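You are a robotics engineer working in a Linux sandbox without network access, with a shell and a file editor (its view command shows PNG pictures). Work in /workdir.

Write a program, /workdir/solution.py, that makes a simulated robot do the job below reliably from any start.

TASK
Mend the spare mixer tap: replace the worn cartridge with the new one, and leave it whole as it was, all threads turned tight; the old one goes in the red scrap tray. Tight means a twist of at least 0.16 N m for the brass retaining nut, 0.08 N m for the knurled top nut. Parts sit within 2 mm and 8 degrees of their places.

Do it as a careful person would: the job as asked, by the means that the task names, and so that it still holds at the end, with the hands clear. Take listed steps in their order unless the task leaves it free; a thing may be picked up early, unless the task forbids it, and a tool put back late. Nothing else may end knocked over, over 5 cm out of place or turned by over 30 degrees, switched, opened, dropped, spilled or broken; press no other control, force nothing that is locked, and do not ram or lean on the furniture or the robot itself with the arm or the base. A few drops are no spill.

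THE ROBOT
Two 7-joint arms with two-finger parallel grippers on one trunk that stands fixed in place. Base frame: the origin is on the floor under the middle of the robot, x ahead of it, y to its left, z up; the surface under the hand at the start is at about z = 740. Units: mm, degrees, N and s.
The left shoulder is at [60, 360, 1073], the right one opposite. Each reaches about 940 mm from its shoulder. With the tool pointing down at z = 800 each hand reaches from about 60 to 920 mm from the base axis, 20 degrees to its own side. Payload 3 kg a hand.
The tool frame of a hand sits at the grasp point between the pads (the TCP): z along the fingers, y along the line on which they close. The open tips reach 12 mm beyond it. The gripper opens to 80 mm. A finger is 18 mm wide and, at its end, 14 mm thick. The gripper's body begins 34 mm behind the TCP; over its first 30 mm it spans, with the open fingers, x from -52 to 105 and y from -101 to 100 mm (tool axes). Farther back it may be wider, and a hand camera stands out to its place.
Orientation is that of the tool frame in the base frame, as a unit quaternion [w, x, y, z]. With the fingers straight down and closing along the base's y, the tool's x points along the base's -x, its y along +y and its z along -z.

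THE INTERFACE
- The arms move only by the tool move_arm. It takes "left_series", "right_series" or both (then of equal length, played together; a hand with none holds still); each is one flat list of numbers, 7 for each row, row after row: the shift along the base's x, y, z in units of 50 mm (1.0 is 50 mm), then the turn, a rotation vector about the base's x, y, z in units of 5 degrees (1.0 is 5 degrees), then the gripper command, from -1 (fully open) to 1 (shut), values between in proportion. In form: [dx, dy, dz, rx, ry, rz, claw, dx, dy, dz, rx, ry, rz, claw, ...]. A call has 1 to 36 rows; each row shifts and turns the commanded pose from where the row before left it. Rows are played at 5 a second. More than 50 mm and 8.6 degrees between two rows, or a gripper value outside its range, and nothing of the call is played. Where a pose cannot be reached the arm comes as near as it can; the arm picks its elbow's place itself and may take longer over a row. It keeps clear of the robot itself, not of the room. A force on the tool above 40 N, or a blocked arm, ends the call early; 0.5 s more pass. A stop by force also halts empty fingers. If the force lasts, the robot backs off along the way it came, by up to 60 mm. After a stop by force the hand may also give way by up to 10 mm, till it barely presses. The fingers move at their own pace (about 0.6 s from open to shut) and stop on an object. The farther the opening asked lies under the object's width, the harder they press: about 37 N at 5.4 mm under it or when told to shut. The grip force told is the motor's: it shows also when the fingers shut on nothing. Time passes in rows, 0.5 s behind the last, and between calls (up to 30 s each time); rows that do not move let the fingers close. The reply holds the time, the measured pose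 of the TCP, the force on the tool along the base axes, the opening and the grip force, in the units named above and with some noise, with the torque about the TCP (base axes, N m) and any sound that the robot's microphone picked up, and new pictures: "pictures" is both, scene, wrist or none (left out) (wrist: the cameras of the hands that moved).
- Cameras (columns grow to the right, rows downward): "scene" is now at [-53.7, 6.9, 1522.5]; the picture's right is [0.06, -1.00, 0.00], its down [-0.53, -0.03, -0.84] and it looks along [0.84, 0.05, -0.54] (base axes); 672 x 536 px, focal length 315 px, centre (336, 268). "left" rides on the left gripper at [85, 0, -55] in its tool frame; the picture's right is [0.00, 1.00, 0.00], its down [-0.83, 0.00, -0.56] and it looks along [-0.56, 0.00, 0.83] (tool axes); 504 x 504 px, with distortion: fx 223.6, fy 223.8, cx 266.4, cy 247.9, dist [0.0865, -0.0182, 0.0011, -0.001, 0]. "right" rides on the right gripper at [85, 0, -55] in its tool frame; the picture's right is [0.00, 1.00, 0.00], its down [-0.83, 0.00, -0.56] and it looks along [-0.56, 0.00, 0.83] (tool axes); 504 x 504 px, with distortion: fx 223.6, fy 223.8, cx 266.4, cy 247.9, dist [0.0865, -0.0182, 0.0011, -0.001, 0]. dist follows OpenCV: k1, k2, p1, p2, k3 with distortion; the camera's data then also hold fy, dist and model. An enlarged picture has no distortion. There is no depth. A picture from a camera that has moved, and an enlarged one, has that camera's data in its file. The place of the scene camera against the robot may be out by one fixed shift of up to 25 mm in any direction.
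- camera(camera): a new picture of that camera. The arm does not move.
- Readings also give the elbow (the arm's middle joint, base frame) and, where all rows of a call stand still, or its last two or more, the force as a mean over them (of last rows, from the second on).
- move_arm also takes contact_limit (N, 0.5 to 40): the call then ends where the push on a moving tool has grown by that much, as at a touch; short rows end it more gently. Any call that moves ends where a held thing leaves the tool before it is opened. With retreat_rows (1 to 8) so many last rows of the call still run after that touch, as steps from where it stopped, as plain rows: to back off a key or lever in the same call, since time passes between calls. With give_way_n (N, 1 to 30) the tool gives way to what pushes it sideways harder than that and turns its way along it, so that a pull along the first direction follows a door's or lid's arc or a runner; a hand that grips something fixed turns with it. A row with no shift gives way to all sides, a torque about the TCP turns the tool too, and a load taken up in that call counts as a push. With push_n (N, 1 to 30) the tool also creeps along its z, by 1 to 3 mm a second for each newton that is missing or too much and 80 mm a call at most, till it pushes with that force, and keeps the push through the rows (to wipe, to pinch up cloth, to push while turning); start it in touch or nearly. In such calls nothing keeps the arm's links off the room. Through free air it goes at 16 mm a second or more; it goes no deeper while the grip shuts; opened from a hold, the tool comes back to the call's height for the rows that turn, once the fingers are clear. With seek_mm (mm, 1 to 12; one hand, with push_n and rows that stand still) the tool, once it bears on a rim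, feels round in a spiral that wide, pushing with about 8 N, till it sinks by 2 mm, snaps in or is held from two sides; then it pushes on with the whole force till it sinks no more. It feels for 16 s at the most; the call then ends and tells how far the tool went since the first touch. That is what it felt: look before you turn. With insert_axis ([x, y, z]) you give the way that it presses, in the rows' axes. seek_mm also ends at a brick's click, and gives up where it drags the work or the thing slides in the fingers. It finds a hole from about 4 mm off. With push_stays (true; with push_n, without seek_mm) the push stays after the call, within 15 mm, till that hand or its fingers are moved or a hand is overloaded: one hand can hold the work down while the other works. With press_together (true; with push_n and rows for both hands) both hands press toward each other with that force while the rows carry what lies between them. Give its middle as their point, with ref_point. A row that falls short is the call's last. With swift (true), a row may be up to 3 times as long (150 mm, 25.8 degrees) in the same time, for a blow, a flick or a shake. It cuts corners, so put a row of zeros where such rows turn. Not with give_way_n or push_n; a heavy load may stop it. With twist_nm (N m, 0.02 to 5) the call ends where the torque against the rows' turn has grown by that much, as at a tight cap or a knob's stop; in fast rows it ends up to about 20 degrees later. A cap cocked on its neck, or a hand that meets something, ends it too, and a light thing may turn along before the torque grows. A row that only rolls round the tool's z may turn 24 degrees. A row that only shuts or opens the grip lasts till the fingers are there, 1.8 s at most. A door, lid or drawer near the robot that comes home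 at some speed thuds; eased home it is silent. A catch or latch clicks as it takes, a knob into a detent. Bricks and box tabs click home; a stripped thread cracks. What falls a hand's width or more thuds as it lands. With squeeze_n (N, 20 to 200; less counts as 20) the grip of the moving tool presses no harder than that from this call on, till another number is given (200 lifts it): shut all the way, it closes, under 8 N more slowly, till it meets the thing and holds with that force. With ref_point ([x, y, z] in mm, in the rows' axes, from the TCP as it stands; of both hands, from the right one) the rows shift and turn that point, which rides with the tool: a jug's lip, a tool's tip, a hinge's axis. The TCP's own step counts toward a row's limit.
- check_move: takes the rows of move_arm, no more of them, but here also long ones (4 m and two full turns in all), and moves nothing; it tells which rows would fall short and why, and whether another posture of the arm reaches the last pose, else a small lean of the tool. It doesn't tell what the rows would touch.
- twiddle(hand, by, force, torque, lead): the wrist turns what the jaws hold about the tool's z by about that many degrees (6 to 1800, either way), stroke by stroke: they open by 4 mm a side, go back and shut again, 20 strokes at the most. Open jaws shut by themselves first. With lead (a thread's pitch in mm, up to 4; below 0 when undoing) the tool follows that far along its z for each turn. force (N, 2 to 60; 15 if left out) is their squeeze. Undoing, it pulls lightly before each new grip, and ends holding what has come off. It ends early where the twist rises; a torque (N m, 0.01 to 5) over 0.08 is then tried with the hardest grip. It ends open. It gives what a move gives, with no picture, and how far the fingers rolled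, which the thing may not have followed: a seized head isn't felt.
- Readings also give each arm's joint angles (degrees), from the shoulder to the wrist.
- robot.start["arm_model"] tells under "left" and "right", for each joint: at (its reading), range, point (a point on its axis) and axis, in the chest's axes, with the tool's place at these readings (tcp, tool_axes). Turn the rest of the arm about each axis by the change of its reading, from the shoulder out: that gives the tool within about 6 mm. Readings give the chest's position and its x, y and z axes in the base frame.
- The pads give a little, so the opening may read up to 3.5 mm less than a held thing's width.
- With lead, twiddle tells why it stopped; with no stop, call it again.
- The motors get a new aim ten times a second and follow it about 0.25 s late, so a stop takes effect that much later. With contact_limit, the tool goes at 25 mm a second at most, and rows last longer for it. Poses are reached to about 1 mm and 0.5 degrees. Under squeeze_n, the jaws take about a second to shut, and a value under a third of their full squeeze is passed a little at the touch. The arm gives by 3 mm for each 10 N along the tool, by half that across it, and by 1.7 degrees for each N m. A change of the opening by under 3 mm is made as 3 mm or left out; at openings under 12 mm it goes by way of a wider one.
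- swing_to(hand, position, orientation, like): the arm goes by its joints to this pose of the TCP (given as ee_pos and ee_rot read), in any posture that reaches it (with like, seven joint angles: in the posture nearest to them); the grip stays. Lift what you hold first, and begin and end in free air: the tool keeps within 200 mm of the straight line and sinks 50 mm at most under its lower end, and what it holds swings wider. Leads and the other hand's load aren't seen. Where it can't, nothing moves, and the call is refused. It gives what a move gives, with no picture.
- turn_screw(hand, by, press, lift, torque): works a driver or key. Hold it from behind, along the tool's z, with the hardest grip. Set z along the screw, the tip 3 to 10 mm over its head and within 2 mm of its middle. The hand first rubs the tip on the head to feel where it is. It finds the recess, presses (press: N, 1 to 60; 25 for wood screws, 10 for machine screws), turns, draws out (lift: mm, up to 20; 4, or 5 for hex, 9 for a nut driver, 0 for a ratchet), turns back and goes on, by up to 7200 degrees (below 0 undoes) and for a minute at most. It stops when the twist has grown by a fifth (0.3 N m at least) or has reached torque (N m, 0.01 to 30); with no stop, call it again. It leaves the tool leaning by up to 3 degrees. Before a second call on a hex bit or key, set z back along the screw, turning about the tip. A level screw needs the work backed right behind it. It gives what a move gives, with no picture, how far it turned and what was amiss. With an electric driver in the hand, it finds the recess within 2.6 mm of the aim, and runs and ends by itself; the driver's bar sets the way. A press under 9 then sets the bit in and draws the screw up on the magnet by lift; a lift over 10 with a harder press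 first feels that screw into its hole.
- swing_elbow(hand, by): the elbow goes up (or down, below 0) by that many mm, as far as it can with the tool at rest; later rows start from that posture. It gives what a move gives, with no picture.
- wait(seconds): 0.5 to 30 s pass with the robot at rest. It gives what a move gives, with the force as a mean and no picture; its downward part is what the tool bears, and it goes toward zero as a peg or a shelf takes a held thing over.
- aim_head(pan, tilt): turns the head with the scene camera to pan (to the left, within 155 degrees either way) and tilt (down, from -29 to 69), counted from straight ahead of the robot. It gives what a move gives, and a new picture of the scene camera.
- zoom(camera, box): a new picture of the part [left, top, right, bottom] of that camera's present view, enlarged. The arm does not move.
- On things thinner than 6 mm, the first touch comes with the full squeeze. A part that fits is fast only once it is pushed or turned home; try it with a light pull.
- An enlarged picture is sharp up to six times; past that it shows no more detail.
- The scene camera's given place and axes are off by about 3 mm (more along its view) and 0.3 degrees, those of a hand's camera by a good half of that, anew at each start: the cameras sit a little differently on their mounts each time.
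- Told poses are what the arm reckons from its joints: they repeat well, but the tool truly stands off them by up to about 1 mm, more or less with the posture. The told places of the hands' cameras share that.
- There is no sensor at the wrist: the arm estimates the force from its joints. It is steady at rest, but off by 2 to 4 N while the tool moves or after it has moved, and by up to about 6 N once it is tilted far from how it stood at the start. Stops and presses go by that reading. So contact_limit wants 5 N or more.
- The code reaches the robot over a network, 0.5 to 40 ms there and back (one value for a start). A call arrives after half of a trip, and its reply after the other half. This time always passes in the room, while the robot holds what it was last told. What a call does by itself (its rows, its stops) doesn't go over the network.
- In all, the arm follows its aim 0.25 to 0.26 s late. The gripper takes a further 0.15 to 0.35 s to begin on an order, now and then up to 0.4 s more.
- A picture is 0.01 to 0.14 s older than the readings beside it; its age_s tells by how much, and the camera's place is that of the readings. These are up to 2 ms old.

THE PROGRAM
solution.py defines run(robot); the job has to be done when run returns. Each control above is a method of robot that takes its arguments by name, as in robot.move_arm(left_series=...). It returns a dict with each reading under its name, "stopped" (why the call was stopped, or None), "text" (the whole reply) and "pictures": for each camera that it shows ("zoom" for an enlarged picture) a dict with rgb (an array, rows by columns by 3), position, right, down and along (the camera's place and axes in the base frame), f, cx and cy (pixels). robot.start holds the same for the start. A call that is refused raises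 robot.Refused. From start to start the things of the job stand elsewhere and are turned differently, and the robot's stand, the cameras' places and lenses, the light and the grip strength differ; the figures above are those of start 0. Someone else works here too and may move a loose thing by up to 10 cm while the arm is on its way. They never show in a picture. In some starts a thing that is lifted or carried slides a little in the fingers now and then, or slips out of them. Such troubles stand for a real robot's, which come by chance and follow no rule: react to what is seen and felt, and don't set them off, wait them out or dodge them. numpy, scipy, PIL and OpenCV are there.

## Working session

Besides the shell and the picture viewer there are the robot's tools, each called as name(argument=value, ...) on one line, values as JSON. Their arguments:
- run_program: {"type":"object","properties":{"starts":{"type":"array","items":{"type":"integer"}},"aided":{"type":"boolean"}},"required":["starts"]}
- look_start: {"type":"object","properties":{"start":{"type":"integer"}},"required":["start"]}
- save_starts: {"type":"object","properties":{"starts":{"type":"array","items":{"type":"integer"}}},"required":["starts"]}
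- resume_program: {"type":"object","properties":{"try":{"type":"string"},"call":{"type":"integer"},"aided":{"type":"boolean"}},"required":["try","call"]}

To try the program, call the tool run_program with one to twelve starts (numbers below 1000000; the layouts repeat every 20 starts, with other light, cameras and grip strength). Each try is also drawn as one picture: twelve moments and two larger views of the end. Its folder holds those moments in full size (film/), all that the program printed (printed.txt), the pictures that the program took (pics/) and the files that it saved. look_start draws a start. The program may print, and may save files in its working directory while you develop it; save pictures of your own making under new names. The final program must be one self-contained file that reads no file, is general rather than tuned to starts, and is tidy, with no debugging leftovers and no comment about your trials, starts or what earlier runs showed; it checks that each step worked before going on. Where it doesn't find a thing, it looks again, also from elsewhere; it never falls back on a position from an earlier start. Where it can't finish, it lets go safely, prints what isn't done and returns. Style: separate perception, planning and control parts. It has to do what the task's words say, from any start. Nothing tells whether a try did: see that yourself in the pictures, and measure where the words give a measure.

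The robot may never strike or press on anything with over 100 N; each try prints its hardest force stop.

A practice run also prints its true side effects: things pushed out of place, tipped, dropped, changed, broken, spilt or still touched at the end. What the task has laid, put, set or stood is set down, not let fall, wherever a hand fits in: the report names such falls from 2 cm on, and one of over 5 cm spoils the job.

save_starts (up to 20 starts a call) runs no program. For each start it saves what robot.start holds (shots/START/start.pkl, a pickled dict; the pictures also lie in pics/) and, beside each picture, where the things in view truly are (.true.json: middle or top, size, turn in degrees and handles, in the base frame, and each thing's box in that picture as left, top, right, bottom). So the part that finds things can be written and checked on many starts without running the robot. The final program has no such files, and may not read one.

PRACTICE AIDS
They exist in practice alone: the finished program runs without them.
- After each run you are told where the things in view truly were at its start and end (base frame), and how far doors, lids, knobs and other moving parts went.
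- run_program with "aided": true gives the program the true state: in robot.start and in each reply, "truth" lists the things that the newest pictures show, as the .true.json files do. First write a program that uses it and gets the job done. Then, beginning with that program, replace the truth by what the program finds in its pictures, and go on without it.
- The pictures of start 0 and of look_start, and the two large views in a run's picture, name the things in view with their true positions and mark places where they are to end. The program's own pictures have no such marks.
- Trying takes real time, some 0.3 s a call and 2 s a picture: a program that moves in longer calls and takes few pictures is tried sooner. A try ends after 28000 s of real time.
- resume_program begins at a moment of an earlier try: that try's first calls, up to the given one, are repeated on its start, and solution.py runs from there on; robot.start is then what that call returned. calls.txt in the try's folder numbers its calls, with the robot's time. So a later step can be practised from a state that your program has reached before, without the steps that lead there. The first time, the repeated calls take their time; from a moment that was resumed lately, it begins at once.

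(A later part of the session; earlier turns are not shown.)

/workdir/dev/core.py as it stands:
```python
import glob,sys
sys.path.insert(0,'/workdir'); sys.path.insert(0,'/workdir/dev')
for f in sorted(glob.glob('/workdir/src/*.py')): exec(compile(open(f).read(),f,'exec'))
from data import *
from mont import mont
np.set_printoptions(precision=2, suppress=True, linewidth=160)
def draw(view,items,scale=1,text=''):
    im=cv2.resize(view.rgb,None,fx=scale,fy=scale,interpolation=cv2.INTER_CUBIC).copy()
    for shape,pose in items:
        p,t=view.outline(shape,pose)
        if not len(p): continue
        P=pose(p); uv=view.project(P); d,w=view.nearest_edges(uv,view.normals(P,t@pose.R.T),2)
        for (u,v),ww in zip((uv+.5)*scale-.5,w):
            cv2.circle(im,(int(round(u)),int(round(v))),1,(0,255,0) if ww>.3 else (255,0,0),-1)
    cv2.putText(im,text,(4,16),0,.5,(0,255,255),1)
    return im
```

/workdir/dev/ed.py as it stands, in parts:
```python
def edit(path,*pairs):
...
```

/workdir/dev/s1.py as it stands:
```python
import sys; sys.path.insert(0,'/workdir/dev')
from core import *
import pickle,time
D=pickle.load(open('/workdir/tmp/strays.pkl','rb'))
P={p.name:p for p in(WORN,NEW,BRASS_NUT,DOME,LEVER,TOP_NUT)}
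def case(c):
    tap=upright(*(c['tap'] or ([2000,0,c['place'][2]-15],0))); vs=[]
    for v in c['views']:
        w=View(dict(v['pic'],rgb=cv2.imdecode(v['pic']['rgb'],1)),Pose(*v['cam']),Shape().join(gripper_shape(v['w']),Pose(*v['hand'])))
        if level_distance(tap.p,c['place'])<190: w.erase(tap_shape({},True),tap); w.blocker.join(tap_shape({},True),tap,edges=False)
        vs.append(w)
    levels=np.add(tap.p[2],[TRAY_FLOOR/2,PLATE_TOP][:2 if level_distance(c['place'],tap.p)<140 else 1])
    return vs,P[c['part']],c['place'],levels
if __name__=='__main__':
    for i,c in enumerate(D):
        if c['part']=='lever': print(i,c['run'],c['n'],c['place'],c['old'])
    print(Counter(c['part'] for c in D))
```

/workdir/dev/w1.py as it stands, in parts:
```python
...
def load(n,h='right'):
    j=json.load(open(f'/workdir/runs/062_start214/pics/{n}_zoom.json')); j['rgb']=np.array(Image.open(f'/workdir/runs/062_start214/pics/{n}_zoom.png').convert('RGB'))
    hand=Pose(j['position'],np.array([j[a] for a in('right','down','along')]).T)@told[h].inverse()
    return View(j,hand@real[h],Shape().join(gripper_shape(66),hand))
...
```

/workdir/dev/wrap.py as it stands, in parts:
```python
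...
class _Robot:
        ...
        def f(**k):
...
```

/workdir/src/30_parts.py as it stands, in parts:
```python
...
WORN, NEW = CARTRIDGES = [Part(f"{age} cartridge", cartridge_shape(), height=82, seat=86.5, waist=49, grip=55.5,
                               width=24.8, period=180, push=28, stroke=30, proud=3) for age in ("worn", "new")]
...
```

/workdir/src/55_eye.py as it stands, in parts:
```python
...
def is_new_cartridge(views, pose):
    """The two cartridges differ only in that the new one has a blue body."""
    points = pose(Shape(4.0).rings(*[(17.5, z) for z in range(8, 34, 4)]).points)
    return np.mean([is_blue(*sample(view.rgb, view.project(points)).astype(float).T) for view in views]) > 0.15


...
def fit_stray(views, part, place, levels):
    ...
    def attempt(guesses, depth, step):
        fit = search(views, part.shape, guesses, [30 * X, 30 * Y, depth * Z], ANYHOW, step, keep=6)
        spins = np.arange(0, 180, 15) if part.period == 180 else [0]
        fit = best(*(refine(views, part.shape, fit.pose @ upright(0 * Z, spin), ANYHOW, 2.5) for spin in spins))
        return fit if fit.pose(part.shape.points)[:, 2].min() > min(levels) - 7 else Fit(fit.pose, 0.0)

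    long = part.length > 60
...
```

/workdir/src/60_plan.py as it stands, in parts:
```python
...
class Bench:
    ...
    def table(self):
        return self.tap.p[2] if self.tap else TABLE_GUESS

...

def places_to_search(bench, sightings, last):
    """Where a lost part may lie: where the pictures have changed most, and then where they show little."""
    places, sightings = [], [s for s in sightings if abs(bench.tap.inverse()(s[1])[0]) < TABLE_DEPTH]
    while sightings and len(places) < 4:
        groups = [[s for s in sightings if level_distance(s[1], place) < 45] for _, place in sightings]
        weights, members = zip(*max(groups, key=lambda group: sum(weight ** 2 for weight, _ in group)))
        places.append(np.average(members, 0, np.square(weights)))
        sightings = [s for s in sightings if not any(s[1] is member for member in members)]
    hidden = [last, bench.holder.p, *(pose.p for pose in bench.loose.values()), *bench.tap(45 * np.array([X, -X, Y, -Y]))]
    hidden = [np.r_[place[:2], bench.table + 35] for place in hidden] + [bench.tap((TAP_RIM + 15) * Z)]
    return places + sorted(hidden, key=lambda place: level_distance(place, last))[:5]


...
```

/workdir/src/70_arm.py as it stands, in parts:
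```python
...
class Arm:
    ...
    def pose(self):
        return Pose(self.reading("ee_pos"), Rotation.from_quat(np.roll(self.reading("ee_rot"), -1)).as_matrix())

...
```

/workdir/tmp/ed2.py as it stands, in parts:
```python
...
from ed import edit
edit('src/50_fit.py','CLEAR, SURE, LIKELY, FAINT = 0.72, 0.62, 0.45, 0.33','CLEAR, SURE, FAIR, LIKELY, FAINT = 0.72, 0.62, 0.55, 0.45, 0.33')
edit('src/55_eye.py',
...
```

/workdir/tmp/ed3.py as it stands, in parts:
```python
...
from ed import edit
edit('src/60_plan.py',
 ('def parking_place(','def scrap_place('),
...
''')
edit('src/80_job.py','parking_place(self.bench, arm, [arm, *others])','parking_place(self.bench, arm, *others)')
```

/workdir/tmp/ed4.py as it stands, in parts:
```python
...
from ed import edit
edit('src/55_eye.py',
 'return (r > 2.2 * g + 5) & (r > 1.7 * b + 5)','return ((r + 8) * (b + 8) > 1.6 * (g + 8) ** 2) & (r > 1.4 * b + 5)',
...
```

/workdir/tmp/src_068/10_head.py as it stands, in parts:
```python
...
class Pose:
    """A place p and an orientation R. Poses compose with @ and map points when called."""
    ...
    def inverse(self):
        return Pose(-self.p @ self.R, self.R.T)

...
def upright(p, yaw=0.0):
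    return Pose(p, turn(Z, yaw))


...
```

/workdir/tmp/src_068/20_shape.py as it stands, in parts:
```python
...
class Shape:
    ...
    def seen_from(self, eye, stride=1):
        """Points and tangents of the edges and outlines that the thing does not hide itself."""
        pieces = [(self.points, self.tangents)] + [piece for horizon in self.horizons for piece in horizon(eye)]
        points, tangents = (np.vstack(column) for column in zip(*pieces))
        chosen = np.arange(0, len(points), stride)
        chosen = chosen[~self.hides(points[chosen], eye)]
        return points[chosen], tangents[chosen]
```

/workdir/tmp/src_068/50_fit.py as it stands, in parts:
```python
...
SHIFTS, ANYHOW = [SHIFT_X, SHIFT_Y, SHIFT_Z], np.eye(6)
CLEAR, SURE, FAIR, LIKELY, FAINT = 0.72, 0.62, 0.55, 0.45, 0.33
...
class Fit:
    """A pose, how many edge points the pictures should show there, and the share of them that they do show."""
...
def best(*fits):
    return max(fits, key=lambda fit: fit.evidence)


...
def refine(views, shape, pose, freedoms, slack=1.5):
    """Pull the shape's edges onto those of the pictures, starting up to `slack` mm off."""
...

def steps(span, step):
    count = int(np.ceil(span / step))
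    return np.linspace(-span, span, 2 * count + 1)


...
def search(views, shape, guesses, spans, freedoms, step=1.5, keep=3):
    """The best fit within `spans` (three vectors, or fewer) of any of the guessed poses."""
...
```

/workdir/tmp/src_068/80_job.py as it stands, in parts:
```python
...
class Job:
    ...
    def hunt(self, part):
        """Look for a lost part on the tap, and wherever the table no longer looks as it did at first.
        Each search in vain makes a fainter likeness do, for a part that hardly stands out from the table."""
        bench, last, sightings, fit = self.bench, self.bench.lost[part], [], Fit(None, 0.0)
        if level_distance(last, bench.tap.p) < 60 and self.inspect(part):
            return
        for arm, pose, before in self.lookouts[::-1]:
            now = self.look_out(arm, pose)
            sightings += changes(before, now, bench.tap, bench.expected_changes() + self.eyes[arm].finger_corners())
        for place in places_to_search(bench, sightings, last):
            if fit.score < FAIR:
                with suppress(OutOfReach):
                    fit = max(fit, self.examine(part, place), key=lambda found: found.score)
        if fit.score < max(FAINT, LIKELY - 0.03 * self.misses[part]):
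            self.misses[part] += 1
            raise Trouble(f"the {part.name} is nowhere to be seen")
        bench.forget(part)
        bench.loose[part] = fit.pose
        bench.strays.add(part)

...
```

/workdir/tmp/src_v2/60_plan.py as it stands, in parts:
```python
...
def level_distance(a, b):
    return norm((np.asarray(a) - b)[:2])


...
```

```bash
cd /workdir/dev; while [ ! -f ../tmp/cands0.pkl -o ! -f ../tmp/cands1.pkl ]; do sleep 5; done
cat > s5.py <<'E'
from s1 import *
C={**pickle.load(open('/workdir/tmp/cands0.pkl','rb')),**pickle.load(open('/workdir/tmp/cands1.pkl','rb'))}
rows=[]
for i,c in enumerate(D):
    views,part,place,levels=case(c)
    def F(x): return Fit(Pose(x[0],x[1]),x[2],x[3])
    def sep(f):
        fs=[refine([v],part.shape,f.pose,SHIFTS) for v in views]; n=sum(x.count for x in fs)
        return Fit(f.pose,sum(x.score*x.count for x in fs)/max(n,1),n)
    res=[]
    for g in (lambda f:f, sep):
        def ok(f): return g(f) if f.pose(part.shape.points)[:,2].min()>min(levels)-7 else Fit(f.pose,0.)
        fit=best(*(ok(F(x)) for x in C[i][0]))
        if fit.score<SURE:
            for x in C[i][1]:
                l=ok(F(x)); fit=best(fit,Fit(l.pose,.9*l.score,l.count))
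        whole=sum(len(part.shape.seen_from(fit.pose.inverse()(v.camera.p))[0]) for v in views)
        s=fit.score*min(1,fit.count/(.6*whole))
        if part in CARTRIDGES and is_new_cartridge(views,fit.pose)!=(part is NEW): s=0
        res.append((s,fit))
    rows.append((res[0][0],res[1][0],i,c['run'],c['part'],res[0][1].pose.p.round(),round(res[0][1].pose.tilt),res[1][1].pose.p.round(),round(res[1][1].pose.tilt)))
for r in sorted(rows,key=lambda r:r[0]):
    if max(r[:2])>.3 and min(r[:2])<.66: print('%.2f %.2f'%r[:2],*r[2:])
E
python3 s5.py
```

```text
0.27 0.30 18 036_start43 dome cover [157.  -9. 774.] 85 [157.  -9. 774.] 85
0.28 0.31 89 052_start104 worn cartridge [1589. -261.  747.] 93 [1589. -261.  747.] 93
0.29 0.34 168 061_start9 new cartridge [677. 574. 750.] 1 [677. 574. 750.] 1
0.30 0.30 90 052_start104 worn cartridge [708. 222. 833.] 176 [708. 222. 833.] 176
0.30 0.30 143 061_start1 new cartridge [700. 430. 753.] 2 [700. 430. 753.] 2
0.30 0.30 153 061_start3 new cartridge [745. 453. 754.] 1 [745. 453. 754.] 1
0.31 0.30 86 052_start103 worn cartridge [714. 365. 761.] 88 [714. 365. 761.] 88
0.31 0.31 146 061_start2 new cartridge [824. 402. 767.] 2 [824. 402. 767.] 2
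0.32 0.32 30 036_start46 worn cartridge [907.  81. 759.] 88 [907.  81. 759.] 88
0.33 0.36 31 036_start46 worn cartridge [908. 177. 756.] 91 [908. 177. 756.] 91
0.33 0.35 17 036_start43 dome cover [693. -66. 793.] 107 [693. -66. 793.] 107
0.34 0.39 162 061_start6 new cartridge [749. 345. 753.] 2 [749. 345. 753.] 2
0.36 0.36 191 071_start413 worn cartridge [776. 148. 874.] 151 [776. 148. 874.] 151
0.37 0.44 40 036_start48 brass nut [902. 783. 822.] 132 [902. 783. 822.] 132
0.38 0.37 78 052_start101 worn cartridge [741. 198. 833.] 165 [741. 198. 833.] 165
0.41 0.59 73 052_start101 worn cartridge [768. 133. 777.] 91 [769. 133. 778.] 90
0.44 0.44 38 036_start48 dome cover [913. 775. 790.] 46 [913. 775. 790.] 46
0.44 0.45 106 052_start107 dome cover [1390.  493.  774.] 90 [1390.  493.  774.] 90
0.45 0.46 76 052_start101 worn cartridge [785.  97. 776.] 88 [785.  97. 776.] 88
0.47 0.62 129 060_start40 lever [643. -47. 731.] 2 [643. -47. 731.] 2
0.47 0.49 100 052_start106 top nut [ 761. -118.  757.] 87 [ 761. -118.  757.] 87
0.51 0.54 126 060_start35 worn cartridge [753. -84. 760.] 89 [753. -84. 760.] 89
0.51 0.64 180 068_start341 lever [581.  88. 751.] 165 [581.  88. 751.] 165
0.52 0.50 36 036_start48 lever [463.   3. 748.] 2 [463.   3. 748.] 2
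0.52 0.57 124 060_start30 lever [630.  90. 754.] 177 [630.  90. 754.] 177
0.53 0.58 88 052_start104 worn cartridge [813. -29. 745.] 88 [813. -29. 745.] 88
0.54 0.58 3 032_start26 worn cartridge [ 547. -139.  757.] 90 [ 547. -139.  757.] 90
0.58 0.66 157 061_start4 new cartridge [732. 321. 746.] 88 [732. 321. 746.] 88
0.58 0.68 33 036_start48 lever [464.   2. 748.] 2 [464.   2. 748.] 2
0.58 0.70 175 065_start330 lever [641. -30. 749.] 1 [641. -30. 749.] 1
0.59 0.64 91 052_start105 worn cartridge [ 608. -108.  729.] 0 [ 608. -108.  729.] 0
0.60 0.61 58 036_start62 worn cartridge [636. -51. 758.] 89 [636. -51. 758.] 89
0.61 0.63 103 052_start107 lever [528. -33. 755.] 174 [528. -33. 755.] 174
0.61 0.69 16 036_start43 dome cover [395.  40. 742.] 1 [395.  40. 742.] 1
0.61 0.90 39 036_start48 brass nut [493. -92. 749.] 1 [493. -92. 749.] 1
0.61 0.70 97 052_start106 dome cover [549. 312. 745.] 2 [549. 312. 745.] 2
0.62 0.68 94 052_start105 new cartridge [ 583. -190.  748.] 90 [ 583. -190.  748.] 90
0.62 0.67 37 036_start48 dome cover [512. 313. 748.] 1 [512. 313. 748.] 1
0.62 0.65 125 060_start30 lever [603. -25. 756.] 176 [603. -25. 756.] 176
0.62 0.71 176 065_start332 lever [649.  28. 751.] 177 [649.  28. 751.] 177
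0.62 0.64 53 036_start60 new cartridge [831. 291. 766.] 90 [831. 291. 766.] 90
0.62 0.65 139 061_start0 new cartridge [839. 363. 760.] 63 [839. 363. 760.] 63
0.63 0.63 1 031_start0 lever [ 458. -186.  739.] 1 [ 458. -186.  739.] 1
0.63 0.65 51 036_start60 lever [658.  88. 764.] 171 [658.  88. 764.] 171
0.63 0.76 56 036_start62 dome cover [669. 297. 739.] 2 [669. 297. 739.] 2
0.63 0.76 99 052_start106 top nut [566. 187. 758.] 91 [566. 187. 758.] 91
0.63 0.84 113 052_start108 dome cover [ 483. -188.  752.] 179 [ 483. -188.  752.] 179
0.63 0.71 77 052_start101 worn cartridge [768. 133. 779.] 92 [768. 133. 779.] 92
0.64 0.66 108 052_start107 brass nut [629. 231. 759.] 179 [629. 231. 759.] 179
0.64 0.64 9 032_start9 lever [570. 193. 734.] 0 [570. 193. 734.] 0
0.64 0.68 132 060_start94 lever [ 553. -134.  745.] 177 [ 553. -134.  745.] 177
0.64 0.70 179 067_start19 lever [569.  14. 748.] 0 [569.  14. 748.] 0
0.64 0.67 65 051_start89 lever [516. 169. 741.] 0 [516. 169. 741.] 0
0.64 0.65 54 036_start60 new cartridge [598. 378. 765.] 89 [598. 378. 765.] 89
0.65 0.65 92 052_start105 new cartridge [818. 195. 748.] 91 [818. 195. 748.] 91
0.65 0.67 13 036_start41 worn cartridge [458.  54. 758.] 91 [458.  54. 758.] 91
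0.65 0.68 79 052_start102 lever [607.  13. 738.] 2 [607.  13. 738.] 2
0.65 0.70 123 060_start30 lever [629.  -8. 755.] 176 [629.  -8. 755.] 176
0.65 0.66 55 036_start62 lever [746.  25. 740.] 1 [746.  25. 740.] 1
0.66 0.69 2 031_start2 lever [622.   5. 750.] 1 [622.   5. 750.] 1
0.66 0.64 147 061_start2 new cartridge [830. 272. 767.] 89 [830. 272. 767.] 89
0.66 0.70 121 056_start54 dome cover [ 510. -258.  744.] 2 [ 510. -258.  744.] 2
0.66 0.63 44 036_start48 new cartridge [515. 633. 767.] 91 [515. 633. 767.] 91
0.66 0.72 199 071_start415 new cartridge [811. 322. 755.] 37 [811. 322. 755.] 37
0.66 0.65 66 052_start100 lever [735. 305. 742.] 3 [735. 305. 742.] 3
```

```bash
cd /workdir; grep -n "does not come off" -B8 -A22 runs/071_start413/log.txt | cut -c1-330; grep -c "does not come off" runs/*/log.txt | grep -v ":0"
```

```text
160-    #139 measure_neck<inspect score 0.85 [782.59 136.76 730.4 ] yaw 1.0 tilt 0.0 (1 guesses 0.1s)
161-    #139 fit_part<<genexpr> score 0.85 [782.67 136.77 816.56] yaw 1.3 tilt 0.0 (1 guesses 0.1s)
162-   = seat worn cartridge [ 0.05  0.   86.36] yaw 0.3 tilt 0.0 tap [782.63 136.77 730.2 ] yaw 1.0 tilt 0.0
163-  140 move l n2  t 251.1 [783.5 137.6 918.5] yaw 1.3 tilt 0.3 q7 20.0 F [0.4, 1.0, 1.4] Tz 0.08 w 44.5 g 0.1 
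164-  141 wait l n0  t 252.1 [783.3 137.5 918.1] yaw 1.3 tilt 0.2 q7 20.0 F [0.4, 0.9, 0.8] Tz 0.1 w 44.5 g 0.0 
165-  142 move l n12 {'contact_limit': 10} t 255.0 [783.2 137.2 871.3] yaw 1.3 tilt 0.1 q7 20.1 F [1.0, 0.8, 2.0] Tz 0.13 w 44.5 g 0.1 
166-  143 move l n1 {'squeeze_n': 200} t 256.6 [783.2 137.  871.3] yaw 1.3 tilt 0.2 q7 20.1 F [0.6, 0.7, 2.6] Tz 0.07 w 24.9 g 39.0 
167-  144 move l n23 {'contact_limit': 21} t 259.3 [782.8 137.6 879.7] yaw 1.3 tilt 0.2 q7 20.0 F [-3.7, 2.3, -2.9] Tz -0.14 w 24.9 g 38.5 ['stopped in row 11 (left hand): the force on the tool changed by as much as was asked; the commanded pose now l']
168:! take_off worn cartridge the worn cartridge does not come off
169-> free_hands 
170-  145 move r n1  t 260.2 [ 420.1 -418.4 1090.1] yaw -0.0 tilt 0.3 q7 -4.7 F [1.0, -1.0, -0.5] Tz 0.05 w 80.1 g 0.0 
171-  146 move l n18 {'contact_limit': 10} t 262.0 [782.9 137.5 879.7] yaw 1.3 tilt 0.2 q7 20.0 F [-2.1, 2.2, -6.6] Tz -0.15 w 24.9 g 38.9 ['stopped in row 6 (left hand): the force on the tool changed by as much as was asked; the commanded pose now li']
172-  147 move l n6  t 264.1 [782.9 137.5 879.7] yaw 1.3 tilt 0.1 q7 20.0 F [-0.6, 0.7, 1.1] Tz 0.02 w 27.7 g 0.1 
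173-  148 move l n3  t 265.6 [782.8 136.  919.1] yaw 1.3 tilt 0.1 q7 20.0 F [1.1, -0.2, 0.0] Tz -0.07 w 43.7 g 0.0 
174-> scrap worn cartridge
175-> take_off worn cartridge
176-  149 move l n2  t 266.9 [782.5 136.2 933.6] yaw 0.7 tilt 0.5 q7 19.3 F [-0.3, 1.3, -0.4] Tz -0.1 w 65.8 g 0.1 
177-  150 wait l n0  t 267.9 [782.7 136.6 933.9] yaw 0.8 tilt 0.6 q7 19.3 F [-0.7, 1.1, -0.6] Tz -0.07 w 65.8 g 0.1 
178-    #151 measure_stand<find_tap score 0.60 [782.95 137.06 729.7 ] yaw 1.0 tilt 0.0 (1 guesses 0.1s)
179-    #151 measure_stand<find_tap score 0.59 [782.95 137.06 729.76] yaw 1.0 tilt 0.0 (5 guesses 0.2s)
180-    #152 measure_neck<inspect score 0.46 [782.61 136.98 730.47] yaw 1.0 tilt 0.0 (1 guesses 0.1s)
181-    #152 fit_part<<genexpr> score 0.48 [782.21 137.47 819.04] yaw -1.6 tilt 0.0 (1 guesses 0.1s)
182-    #152 fit_part<<genexpr> score 0.84 [782.39 137.58 824.78] yaw 0.8 tilt 0.0 (21 guesses 0.2s)
183-   = seat worn cartridge [-0.31  0.75 94.7 ] yaw -0.2 tilt 0.0 tap [782.71 136.84 730.08] yaw 1.0 tilt 0.0
184-  153 move l n2  t 270.0 [783.  137.2 927.4] yaw 0.8 tilt 0.1 q7 19.4 F [-0.6, -0.1, 0.9] Tz -0.11 w 44.8 g 0.2 
185-  154 wait l n0  t 271.1 [783.  137.3 927.2] yaw 0.8 tilt 0.2 q7 19.4 F [-0.3, 0.1, 0.9] Tz -0.12 w 44.8 g 0.0 
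186-  155 move l n12 {'contact_limit': 10} t 274.0 [782.8 137.  880.7] yaw 0.8 tilt 0.3 q7 19.6 F [-0.4, 0.4, 2.0] Tz 0.09 w 44.8 g 0.0 
187-  156 move l n1 {'squeeze_n': 200} t 275.1 [782.8 137.1 880.4] yaw 0.8 tilt 0.3 q7 19.6 F [-0.1, 0.3, 2.4] Tz 0.1 w 24.9 g 39.3 
188-  157 move l n21 {'contact_limit': 21} t 279.8 [782.8 136.9 934.6] yaw 0.8 tilt 0.4 q7 19.5 F [-0.4, 0.9, -1.9] Tz -0.18 w 24.9 g 38.8 
189-> find_tray left
190-  158 move l n9  t 282.1 [ 695.9 -109.3  933.7] yaw 0.1 tilt 0.4 q7 38.3 F [1.1, -0.2, 0.5] Tz 0.0 w 0.0 g 27.6 ['heard: thud', 'stopped in row 9 (left hand): the held thing left the tool; the commanded pose is now the measured one']
runs/071_start413/log.txt:1
```

```bash
cd /workdir; python3 - <<'E'
import re,glob
out=[]
for f in glob.glob('runs/*/log.txt')+glob.glob('runs/*/printed.txt'):
    for l in open(f,errors='ignore'):
        m=re.search(r'F \[\s*(-?[\d.]+),?\s+(-?[\d.]+),?\s+(-?[\d.]+)\s*\]',l)
        if m and float(m[3])<-14: out.append((float(m[3]),f,l[:200].strip()))
out.sort()
for o in out[:25]: print(o)
E
```

```text
(-25.5, 'runs/007_start0/printed.txt', 'go t 260.6 p [701.  479.9 941.9] e [-2.75  0.11  0.12] F [-0.3, 0.3, -25.5] T [-0.19, -0.13, 0.2] w 37.5 g 37.2 []')
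(-20.2, 'runs/035_start26/log.txt', '53 move l n1  t 655.8 [754.5  76.2 882.5] yaw 2.7 tilt 0.5 q7 22.8 F [0.1, -0.5, -20.2] Tz 0.2 w 24.4 g 34.4')
(-18.7, 'runs/007_start0/printed.txt', 'go t 263.2 p [703.8 482.  891.4] e [-2.64 -0.56 -0.36] F [-1.3, 0.2, -18.7] T [-0.32, -0.26, 0.27] w 37.5 g 36.9 [\'stops so far: 1, the hardest at 52 N\', "stopped in row 5 (left hand): the force on th')
(-18.4, 'runs/036_start41/log.txt', '221 move l n1  t 349.5 [733.4 177.6 888.3] yaw 6.7 tilt 0.2 q7 21.7 F [0.6, -1.2, -18.4] Tz -0.03 w 24.8 g 31.4')
(-17.9, 'runs/036_start46/log.txt', '147 move l n1  t 242.0 [753.6  75.7 894.3] yaw -0.2 tilt 0.3 q7 23.5 F [0.4, 0.4, -17.9] Tz -0.16 w 24.8 g 38.9')
(-17.7, 'runs/036_start41/log.txt', '220 move l n1  t 348.7 [733.4 177.8 887.3] yaw 6.7 tilt 0.2 q7 21.7 F [1.0, -1.3, -17.7] Tz -0.02 w 24.8 g 30.8')
(-17.7, 'runs/036_start46/log.txt', '146 move l n1  t 241.2 [753.9  75.7 893.2] yaw -0.2 tilt 0.3 q7 23.5 F [0.1, 0.6, -17.7] Tz -0.14 w 24.8 g 39.2')
(-17.5, 'runs/036_start41/log.txt', '219 move l n1  t 348.0 [733.4 177.8 886.2] yaw 6.7 tilt 0.2 q7 21.7 F [1.2, -1.5, -17.5] Tz -0.03 w 24.8 g 31.0')
(-17.5, 'runs/036_start46/log.txt', '145 move l n1  t 240.5 [753.5  75.4 892.2] yaw -0.2 tilt 0.3 q7 23.5 F [-0.4, 0.4, -17.5] Tz -0.17 w 24.8 g 38.9')
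(-17.4, 'runs/036_start46/log.txt', '144 move l n1  t 239.8 [753.6  75.5 890.7] yaw -0.2 tilt 0.3 q7 23.5 F [-0.3, -0.1, -17.4] Tz -0.19 w 24.8 g 38.5')
(-17.3, 'runs/032_start23/log.txt', '86 move l n1  t 136.3 [746.4 189.8 890.9] yaw -1.1 tilt 0.1 q7 13.4 F [2.3, -0.8, -17.3] Tz 0.26 w 47.8 g 38.7')
(-17.3, 'runs/035_start26/log.txt', '59 move l n1  t 660.0 [754.9  75.8 893.9] yaw 3.0 tilt 0.5 q7 23.0 F [-0.2, -1.1, -17.3] Tz 0.11 w 24.4 g 33.9')
(-17.2, 'runs/036_start41/log.txt', '222 move l n1  t 350.2 [733.5 177.6 889.5] yaw 6.7 tilt 0.2 q7 21.7 F [0.6, -2.7, -17.2] Tz -0.08 w 24.8 g 31.0')
(-17.2, 'runs/036_start46/log.txt', '148 move l n1  t 242.7 [753.5  75.6 895.8] yaw -0.2 tilt 0.2 q7 23.5 F [1.6, -0.1, -17.2] Tz -0.17 w 24.8 g 39.3')
(-16.9, 'runs/035_start26/log.txt', '60 move l n1  t 661.0 [754.8  75.7 895.6] yaw 3.1 tilt 0.3 q7 23.1 F [1.4, -1.6, -16.9] Tz 0.07 w 24.4 g 33.7')
(-16.9, 'runs/036_start47/log.txt', '177 move l n1  t 287.4 [684.2  99.8 885.2] yaw -0.9 tilt 0.2 q7 22.0 F [-1.4, 0.0, -16.9] Tz 0.03 w 24.8 g 43.8')
(-16.8, 'runs/036_start47/log.txt', '176 move l n1  t 286.7 [683.9  99.8 884.3] yaw -0.9 tilt 0.2 q7 22.0 F [-1.1, -0.7, -16.8] Tz 0.02 w 24.8 g 43.8')
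(-16.6, 'runs/035_start26/log.txt', '58 move l n1  t 659.3 [754.8  75.7 892.6] yaw 3.0 tilt 0.5 q7 23.0 F [-0.3, 0.1, -16.6] Tz 0.01 w 24.4 g 34.1')
(-16.6, 'runs/036_start43/log.txt', '176 move l n1  t 288.2 [744.7 188.9 887.5] yaw -1.0 tilt 0.4 q7 11.6 F [-1.5, 0.6, -16.6] Tz -0.06 w 25.0 g 31.4')
(-16.6, 'runs/036_start60/log.txt', '174 move l n1  t 290.5 [824.3 117.9 891.8] yaw -3.4 tilt 0.2 q7 15.6 F [-0.2, -0.4, -16.6] Tz 0.02 w 24.9 g 40.2')
(-16.5, 'runs/035_start26/log.txt', '55 move l n1  t 657.2 [754.9  75.7 886.8] yaw 3.0 tilt 0.5 q7 23.0 F [1.0, 0.5, -16.5] Tz 0.07 w 24.4 g 34.4')
(-16.5, 'runs/036_start47/log.txt', '175 move l n1  t 286.0 [684.   99.8 883.3] yaw -0.9 tilt 0.2 q7 22.0 F [-1.0, -0.4, -16.5] Tz 0.08 w 24.8 g 44.4')
(-16.5, 'runs/036_start47/log.txt', '178 move l n1  t 288.2 [684.2 100.  886.5] yaw -0.9 tilt 0.2 q7 22.0 F [-1.1, 0.0, -16.5] Tz 0.02 w 24.8 g 44.0')
(-16.5, 'runs/036_start60/log.txt', '177 move l n1  t 292.7 [824.2 118.2 894. ] yaw -3.4 tilt 0.1 q7 15.6 F [-2.0, -0.4, -16.5] Tz 0.04 w 24.9 g 39.7')
(-16.4, 'runs/035_start26/log.txt', '56 move l n1  t 657.9 [754.9  75.4 889. ] yaw 3.0 tilt 0.5 q7 23.0 F [1.2, -0.2, -16.4] Tz 0.0 w 24.4 g 33.6')
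```

```bash
cd /workdir; cp -r src tmp/src_071; cat dev/ed.py; python3 - <<'E'
import sys; sys.path.insert(0,'dev')
from ed import edit
edit('src/50_fit.py','''def steps(span, step):''','''def judged_singly(views, shape, pose):
    """A pose's score when each picture may be a little off in its own way, as the arm's posture differs."""
    fits = [refine([view], shape, pose, SHIFTS) for view in views]
    count = sum(fit.count for fit in fits)
    return Fit(pose, sum(fit.score * fit.count for fit in fits) / max(count, 1), count)


def steps(span, step):''')
edit('src/55_eye.py','''        fit = best(*(refine(views, part.shape, fit.pose @ upright(0 * Z, spin), ANYHOW, 2.5) for spin in spins))
        return fit if fit.pose(part.shape.points)[:, 2].min() > min(levels) - 7 else Fit(fit.pose, 0.0)
''','''        pose = best(*(refine(views, part.shape, fit.pose @ upright(0 * Z, spin), ANYHOW, 2.5) for spin in spins)).pose
        sunken = pose(part.shape.points)[:, 2].min() < min(levels) - 7
        return Fit(pose, 0.0) if sunken else judged_singly(views, part.shape, pose)
''')
edit('src/60_plan.py','def places_to_search(bench, sightings, last):','def places_to_search(bench, sightings, last, count):','while sightings and len(places) < 4:','while sightings and len(places) < count:')
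edit('src/80_job.py','''        Each search in vain makes a fainter likeness do, for a part that hardly stands out from the table."""''','''        After a search in vain, more places are looked at and a slightly fainter likeness will do."""''',
'places_to_search(bench, sightings, last):','places_to_search(bench, sightings, last, 4 + misses):',
'''        if level_distance(last, bench.tap.p) < 60 and''','''        misses = min(4, self.misses[part])
        if level_distance(last, bench.tap.p) < 60 and''',
'max(FAINT, LIKELY - 0.03 * self.misses[part])','LIKELY - 0.01 * misses')
E
sed -n '/def hunt/,/strays.add/p' src/80_job.py; cat dev/drops.py; cat build.sh
```

```text
def edit(path,*pairs):
    path='/workdir/'+path; s=open(path).read()
    for a,b in zip(pairs[::2],pairs[1::2]):
        if isinstance(a,tuple):
            assert s.count(a[0])==1,(s.count(a[0]),a[0]); i=s.index(a[0]); j=s.index(a[1],i) if a[1] else len(s); s=s[:i]+b+s[j:]
        else:
            assert s.count(a)==1,(s.count(a),a); s=s.replace(a,b)
    open(path,'w').write(s)
    def hunt(self, part):
        """Look for a lost part on the tap, and wherever the table no longer looks as it did at first.
        After a search in vain, more places are looked at and a slightly fainter likeness will do."""
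        bench, last, sightings, fit = self.bench, self.bench.lost[part], [], Fit(None, 0.0)
        misses = min(4, self.misses[part])
        if level_distance(last, bench.tap.p) < 60 and self.inspect(part):
            return
        for arm, pose, before in self.lookouts[::-1]:
            now = self.look_out(arm, pose)
            sightings += changes(before, now, bench.tap, bench.expected_changes() + self.eyes[arm].finger_corners())
        for place in places_to_search(bench, sightings, last, 4 + misses):
            if fit.score < FAIR:
                with suppress(OutOfReach):
                    fit = max(fit, self.examine(part, place), key=lambda found: found.score)
        if fit.score < LIKELY - 0.01 * misses:
            self.misses[part] += 1
            raise Trouble(f"the {part.name} is nowhere to be seen")
        bench.forget(part)
        bench.loose[part] = fit.pose
        bench.strays.add(part)
_rng=None; _drops=[0]; _SEED=2; _P=0.3; _MAX=3
_go=Arm.go
def _dropping(s,*corners,opening=None):
    global _rng
    if _rng is None: _rng=np.random.default_rng([_SEED,int(abs(sum(s.robot.start['pictures']['left']['position']))*100)])
    if s.load and not s.opening and level_distance(s.aim.p,corners[-1].p)>100 and _drops[0]<_MAX and _rng.random()<_P:
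        plan,start=[],s.aim
        for c in corners: plan,start=plan+line(start,c,15),c
        k=_rng.integers(1,len(plan)); plan=line(s.aim,s.aim,1)+plan[:k]
        s.play(plan[:-3]); s.opening=s.width+7; s.play(plan[-3:]); s.play([s.opening]); _drops[0]+=1
        print('DROP',s.load.name,s.pose.p); L('DROP',s.load.name,s.pose.p)
        s.free_place,s.free_wrist=s.aim.p,s.wrist
        s.play([0.0])
    return _go(s,*corners,opening=opening)
Arm.go=_dropping
def _HOOK(job,name,a):
    if name in('hunt',):
        T={t['name']:t for c in('scene','left','right') for t in job.robot.r.camera(camera=c)['truth']}
        L('   truth',[(t['centre'],t.get('yaw'),t.get('tilt')) for n,t in T.items() if a[0].name.split()[0] in n])
#!/bin/bash
# build.sh [final | dev [extra.py] ]
cd /workdir
if [ "$1" = final ]; then cat src/*.py > solution.py; else cat src/*.py dev/wrap.py $2 > solution.py; fi
python3 -m py_compile solution.py && python3 -c "import solution" && wc -l solution.py
```

```bash
cd /workdir/dev; sed -i 's/    if max(r\[:2\])>.3 and min(r\[:2\])<.66: print/    if max(r[:2])>.4 and (norm(r[5]-r[7])>3 or abs(r[6]-r[8])>3): print/' s5.py; python3 s5.py; cd ..; ./build.sh dev; TAP='(823,120,730,-5)' timeout 400 python3 dev/mock.py | tail -3
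```

```text
2018 solution.py
lever [  0.08  -0.01 147.  ] yaw 0.0 tilt 0.0
top nut [  0.14  -0.03 161.  ] yaw -10.0 tilt 0.0
new cartridge [ 0.05 -0.   86.5 ] yaw -0.0 tilt 0.0
```

run_program(starts=[420,421,422,423,424,425,426,427,428,429,430,431])

```text
start 420: the program ran to its end; ended at 593 s after 349 calls; force stops 0; side effects: none; picture: runs/072_start420/film.png
truly, at the start (base frame, mm): spare mixer tap middle [813.0, 119.0, 807.0], turned -93.0 degrees; new cartridge middle [839.0, 378.0, 789.0], turned -93.0 degrees; tap lever middle [792.0, 120.0, 900.0], turned -93.0 degrees; dome cover middle [824.0, 118.0, 880.0], turned -93.0 degrees; knurled top nut middle [824.0, 118.0, 910.0], turned -93.0 degrees; red scrap tray top [823.0, -185.0, 747.0], turned -68.0 degrees
truly, at the end (base frame, mm): spare mixer tap middle [813.0, 119.0, 807.0], turned -93.0 degrees; new cartridge middle [825.0, 119.0, 870.0], turned -90.0 degrees; tap lever middle [792.0, 120.0, 900.0], turned -93.0 degrees; dome cover middle [824.0, 119.0, 880.0], turned -94.0 degrees; knurled top nut middle [824.0, 119.0, 910.0], turned -92.0 degrees; worn cartridge middle [812.0, -171.0, 787.0], turned -127.0 degrees; red scrap tray top [823.0, -185.0, 747.0], turned -68.0 degrees
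The tap is mended, and the worn cartridge is in the scrap tray.

start 421: the program ran to its end; ended at 585 s after 352 calls; force stops 0; side effects: none; picture: runs/072_start421/film.png
truly, at the start (base frame, mm): spare mixer tap middle [723.0, 177.0, 803.0], turned -83.0 degrees; new cartridge middle [703.0, 431.0, 785.0], turned -87.0 degrees; tap lever middle [702.0, 174.0, 896.0], turned -83.0 degrees; dome cover middle [734.0, 178.0, 876.0], turned -83.0 degrees; knurled top nut middle [734.0, 178.0, 907.0], turned -83.0 degrees; red scrap tray top [751.0, -114.0, 743.0], turned -81.0 degrees; scrap tray middle [751.0, -114.0, 752.0], turned -81.0 degrees
truly, at the end (base frame, mm): spare mixer tap middle [723.0, 177.0, 803.0], turned -83.0 degrees; new cartridge middle [734.0, 179.0, 866.0], turned -80.0 degrees; tap lever middle [702.0, 175.0, 896.0], turned -83.0 degrees; dome cover middle [734.0, 178.0, 876.0], turned -83.0 degrees; knurled top nut middle [734.0, 178.0, 907.0], turned -87.0 degrees; worn cartridge middle [716.0, -82.0, 784.0], turned -83.0 degrees; red scrap tray top [751.0, -114.0, 743.0], turned -81.0 degrees; spares tray middle [703.0, 432.0, 748.0], turned -87.0 degrees
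The tap is mended, and the worn cartridge is in the scrap tray.

start 422: the program ran to its end; ended at 586 s after 352 calls; force stops 0; side effects: none; picture: runs/072_start422/film.png
truly, at the start (base frame, mm): spare mixer tap middle [799.0, 135.0, 801.0], turned -92.0 degrees; new cartridge middle [824.0, 402.0, 783.0], turned -81.0 degrees; tap lever middle [778.0, 136.0, 894.0], turned -92.0 degrees; dome cover middle [810.0, 135.0, 874.0], turned -92.0 degrees; knurled top nut middle [810.0, 135.0, 905.0], turned -92.0 degrees; red scrap tray top [806.0, -174.0, 741.0], turned -99.0 degrees; scrap tray middle [806.0, -174.0, 749.0], turned -99.0 degrees
truly, at the end (base frame, mm): spare mixer tap middle [799.0, 135.0, 801.0], turned -92.0 degrees; new cartridge middle [810.0, 135.0, 864.0], turned -89.0 degrees; tap lever middle [778.0, 136.0, 894.0], turned -91.0 degrees; dome cover middle [810.0, 135.0, 874.0], turned -92.0 degrees; knurled top nut middle [810.0, 135.0, 905.0], turned -81.0 degrees; worn cartridge middle [812.0, -146.0, 781.0], turned -124.0 degrees; red scrap tray top [806.0, -174.0, 741.0], turned -99.0 degrees
The tap is mended, and the worn cartridge is in the scrap tray.

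start 423: the program ran to its end; ended at 593 s after 348 calls; force stops 0; side effects: none; picture: runs/072_start423/film.png
truly, at the start (base frame, mm): spare mixer tap middle [734.0, 190.0, 799.0], turned -91.0 degrees; new cartridge middle [747.0, 453.0, 781.0], turned -90.0 degrees; tap lever middle [713.0, 190.0, 892.0], turned -91.0 degrees; dome cover middle [745.0, 189.0, 872.0], turned -91.0 degrees; knurled top nut middle [745.0, 189.0, 903.0], turned -91.0 degrees; red scrap tray top [750.0, -121.0, 739.0], turned -72.0 degrees; scrap tray middle [750.0, -121.0, 748.0], turned -72.0 degrees
truly, at the end (base frame, mm): spare mixer tap middle [734.0, 190.0, 799.0], turned -91.0 degrees; new cartridge middle [745.0, 189.0, 862.0], turned -88.0 degrees; tap lever middle [713.0, 189.0, 892.0], turned -90.0 degrees; dome cover middle [745.0, 190.0, 872.0], turned -91.0 degrees; knurled top nut middle [745.0, 190.0, 903.0], turned -91.0 degrees; worn cartridge middle [710.0, -92.0, 780.0], turned -91.0 degrees; red scrap tray top [750.0, -121.0, 739.0], turned -72.0 degrees
The tap is mended, and the worn cartridge is in the scrap tray.

start 424: the program ran to its end; ended at 587 s after 353 calls; force stops 0; side effects: none; picture: runs/072_start424/film.png
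truly, at the start (base frame, mm): spare mixer tap middle [812.0, 121.0, 800.0], turned -95.0 degrees; new cartridge middle [844.0, 381.0, 782.0], turned -92.0 degrees; tap lever middle [791.0, 123.0, 893.0], turned -95.0 degrees; dome cover middle [823.0, 120.0, 873.0], turned -95.0 degrees; knurled top nut middle [823.0, 120.0, 903.0], turned -95.0 degrees; red scrap tray top [811.0, -179.0, 740.0], turned -113.0 degrees; scrap tray middle [811.0, -179.0, 748.0], turned -113.0 degrees
truly, at the end (base frame, mm): spare mixer tap middle [812.0, 121.0, 800.0], turned -95.0 degrees; new cartridge middle [823.0, 120.0, 863.0], turned -92.0 degrees; tap lever middle [791.0, 122.0, 893.0], turned -93.0 degrees; dome cover middle [823.0, 120.0, 873.0], turned -96.0 degrees; knurled top nut middle [823.0, 120.0, 903.0], turned -98.0 degrees; worn cartridge middle [835.0, -151.0, 780.0], turned -122.0 degrees; red scrap tray top [811.0, -179.0, 740.0], turned -113.0 degrees
The tap is mended, and the worn cartridge is in the scrap tray.

start 425: the program ran to its end; ended at 617 s after 368 calls; force stops 0; side effects: none; picture: runs/072_start425/film.png
truly, at the start (base frame, mm): spare mixer tap middle [804.0, 114.0, 807.0], turned -92.0 degrees; new cartridge middle [819.0, 380.0, 789.0], turned -89.0 degrees; tap lever middle [783.0, 115.0, 901.0], turned -92.0 degrees; dome cover middle [815.0, 114.0, 881.0], turned -92.0 degrees; knurled top nut middle [815.0, 114.0, 911.0], turned -92.0 degrees; red scrap tray top [829.0, -186.0, 747.0], turned -83.0 degrees
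truly, at the end (base frame, mm): spare mixer tap middle [804.0, 114.0, 807.0], turned -92.0 degrees; new cartridge middle [816.0, 114.0, 871.0], turned -88.0 degrees; tap lever middle [784.0, 114.0, 901.0], turned -91.0 degrees; dome cover middle [815.0, 114.0, 881.0], turned -92.0 degrees; knurled top nut middle [815.0, 114.0, 911.0], turned -89.0 degrees; worn cartridge middle [812.0, -226.0, 789.0], turned -91.0 degrees; red scrap tray top [829.0, -186.0, 747.0], turned -83.0 degrees
The tap is mended, and the worn cartridge is in the scrap tray.

start 426: the program ran to its end; ended at 660 s after 397 calls; force stops 0; side effects: none; picture: runs/072_start426/film.png
truly, at the start (base frame, mm): spare mixer tap middle [741.0, 75.0, 801.0], turned -90.0 degrees; new cartridge middle [754.0, 346.0, 783.0], turned -84.0 degrees; tap lever middle [720.0, 75.0, 894.0], turned -90.0 degrees; dome cover middle [753.0, 75.0, 874.0], turned -90.0 degrees; knurled top nut middle [753.0, 75.0, 905.0], turned -90.0 degrees; red scrap tray top [778.0, -212.0, 741.0], turned -95.0 degrees
truly, at the end (base frame, mm): spare mixer tap middle [741.0, 75.0, 801.0], turned -90.0 degrees; new cartridge middle [752.0, 75.0, 864.0], turned -87.0 degrees; tap lever middle [720.0, 76.0, 894.0], turned -91.0 degrees; dome cover middle [752.0, 75.0, 874.0], turned -90.0 degrees; knurled top nut middle [752.0, 75.0, 905.0], turned -90.0 degrees; worn cartridge middle [771.0, -231.0, 758.0], turned -92.0 degrees; red scrap tray top [779.0, -213.0, 741.0], turned -95.0 degrees
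Setback: the worn cartridge does not come off
Setback: the worn cartridge slipped out of the fingers
The tap is mended, and the worn cartridge is in the scrap tray.

start 427: the program ran to its end; ended at 577 s after 348 calls; force stops 0; side effects: none; picture: runs/072_start427/film.png
truly, at the start (base frame, mm): spare mixer tap middle [673.0, 99.0, 802.0], turned -91.0 degrees; new cartridge middle [692.0, 387.0, 784.0], turned -87.0 degrees; tap lever middle [652.0, 100.0, 895.0], turned -91.0 degrees; dome cover middle [684.0, 99.0, 875.0], turned -91.0 degrees; knurled top nut middle [684.0, 99.0, 905.0], turned -91.0 degrees; red scrap tray top [699.0, -193.0, 742.0], turned -95.0 degrees; scrap tray middle [699.0, -193.0, 750.0], turned -95.0 degrees; spares tray middle [692.0, 387.0, 747.0], turned -87.0 degrees
truly, at the end (base frame, mm): spare mixer tap middle [673.0, 99.0, 802.0], turned -91.0 degrees; new cartridge middle [684.0, 99.0, 865.0], turned -88.0 degrees; tap lever middle [652.0, 99.0, 895.0], turned -90.0 degrees; dome cover middle [684.0, 99.0, 875.0], turned -92.0 degrees; knurled top nut middle [684.0, 99.0, 905.0], turned -90.0 degrees; worn cartridge middle [674.0, -153.0, 782.0], turned -91.0 degrees; red scrap tray top [699.0, -193.0, 742.0], turned -95.0 degrees; spares tray middle [692.0, 387.0, 747.0], turned -87.0 degrees
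The tap is mended, and the worn cartridge is in the scrap tray.

start 428: the program ran to its end; ended at 861 s after 472 calls; force stops 0; side effects: none; picture: runs/072_start428/film.png
truly, at the start (base frame, mm): spare mixer tap middle [687.0, 71.0, 798.0], turned -92.0 degrees; new cartridge middle [711.0, 341.0, 780.0], turned -88.0 degrees; tap lever middle [666.0, 72.0, 891.0], turned -92.0 degrees; dome cover middle [698.0, 70.0, 871.0], turned -92.0 degrees; knurled top nut middle [698.0, 70.0, 901.0], turned -92.0 degrees; red scrap tray top [703.0, -237.0, 738.0], turned -105.0 degrees; scrap tray middle [703.0, -237.0, 746.0], turned -105.0 degrees
truly, at the end (base frame, mm): spare mixer tap middle [687.0, 71.0, 798.0], turned -92.0 degrees; new cartridge middle [699.0, 70.0, 861.0], turned -89.0 degrees; tap lever middle [666.0, 69.0, 891.0], turned -89.0 degrees; dome cover middle [698.0, 70.0, 871.0], turned -92.0 degrees; knurled top nut middle [698.0, 70.0, 901.0], turned -90.0 degrees; worn cartridge middle [707.0, -209.0, 778.0], turned -131.0 degrees; red scrap tray top [703.0, -237.0, 738.0], turned -105.0 degrees
Setback: the lever slipped out of the fingers
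Setback: the fingers met something on the way to the lever
Setback: the lever slipped out of the fingers
The tap is mended, and the worn cartridge is in the scrap tray.

start 429: the program ran to its end; ended at 592 s after 356 calls; force stops 0; side effects: none; picture: runs/072_start429/film.png
truly, at the start (base frame, mm): spare mixer tap middle [691.0, 305.0, 802.0], turned -85.0 degrees; new cartridge middle [682.0, 577.0, 784.0], turned -76.0 degrees; tap lever middle [670.0, 303.0, 895.0], turned -85.0 degrees; dome cover middle [703.0, 305.0, 875.0], turned -85.0 degrees; knurled top nut middle [703.0, 305.0, 906.0], turned -85.0 degrees; red scrap tray top [749.0, 7.0, 742.0], turned -92.0 degrees
truly, at the end (base frame, mm): spare mixer tap middle [692.0, 305.0, 802.0], turned -85.0 degrees; new cartridge middle [703.0, 306.0, 865.0], turned -82.0 degrees; tap lever middle [670.0, 302.0, 895.0], turned -84.0 degrees; dome cover middle [703.0, 306.0, 875.0], turned -85.0 degrees; knurled top nut middle [703.0, 306.0, 906.0], turned -88.0 degrees; worn cartridge middle [727.0, 47.0, 783.0], turned -86.0 degrees; red scrap tray top [749.0, 7.0, 742.0], turned -92.0 degrees
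The tap is mended, and the worn cartridge is in the scrap tray.

start 430: the program ran to its end; ended at 617 s after 367 calls; force stops 0; side effects: none; picture: runs/072_start430/film.png
truly, at the start (base frame, mm): spare mixer tap middle [799.0, 100.0, 810.0], turned -92.0 degrees; new cartridge middle [830.0, 364.0, 792.0], turned -89.0 degrees; tap lever middle [778.0, 101.0, 903.0], turned -92.0 degrees; dome cover middle [811.0, 99.0, 883.0], turned -92.0 degrees; knurled top nut middle [811.0, 99.0, 913.0], turned -92.0 degrees; red scrap tray top [830.0, -199.0, 750.0], turned -84.0 degrees
truly, at the end (base frame, mm): spare mixer tap middle [800.0, 100.0, 810.0], turned -92.0 degrees; new cartridge middle [811.0, 100.0, 873.0], turned -89.0 degrees; tap lever middle [778.0, 100.0, 903.0], turned -92.0 degrees; dome cover middle [811.0, 99.0, 883.0], turned -92.0 degrees; knurled top nut middle [811.0, 99.0, 913.0], turned -91.0 degrees; worn cartridge middle [810.0, -238.0, 791.0], turned -92.0 degrees; red scrap tray top [830.0, -199.0, 750.0], turned -84.0 degrees
The tap is mended, and the worn cartridge is in the scrap tray.

start 431: the program ran to its end; ended at 587 s after 352 calls; force stops 0; side effects: none; picture: runs/072_start431/film.png
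truly, at the start (base frame, mm): spare mixer tap middle [743.0, 168.0, 795.0], turned -91.0 degrees; new cartridge middle [760.0, 427.0, 777.0], turned -94.0 degrees; tap lever middle [722.0, 169.0, 889.0], turned -91.0 degrees; dome cover middle [755.0, 168.0, 869.0], turned -91.0 degrees; knurled top nut middle [755.0, 168.0, 899.0], turned -91.0 degrees; red scrap tray top [739.0, -130.0, 735.0], turned -90.0 degrees; spares tray middle [760.0, 427.0, 740.0], turned -94.0 degrees
truly, at the end (base frame, mm): spare mixer tap middle [744.0, 168.0, 795.0], turned -91.0 degrees; new cartridge middle [755.0, 168.0, 859.0], turned -88.0 degrees; tap lever middle [722.0, 169.0, 889.0], turned -91.0 degrees; dome cover middle [755.0, 168.0, 869.0], turned -91.0 degrees; knurled top nut middle [755.0, 168.0, 899.0], turned -89.0 degrees; worn cartridge middle [709.0, -93.0, 776.0], turned -91.0 degrees; red scrap tray top [739.0, -130.0, 735.0], turned -90.0 degrees
The tap is mended, and the worn cartridge is in the scrap tray.
```

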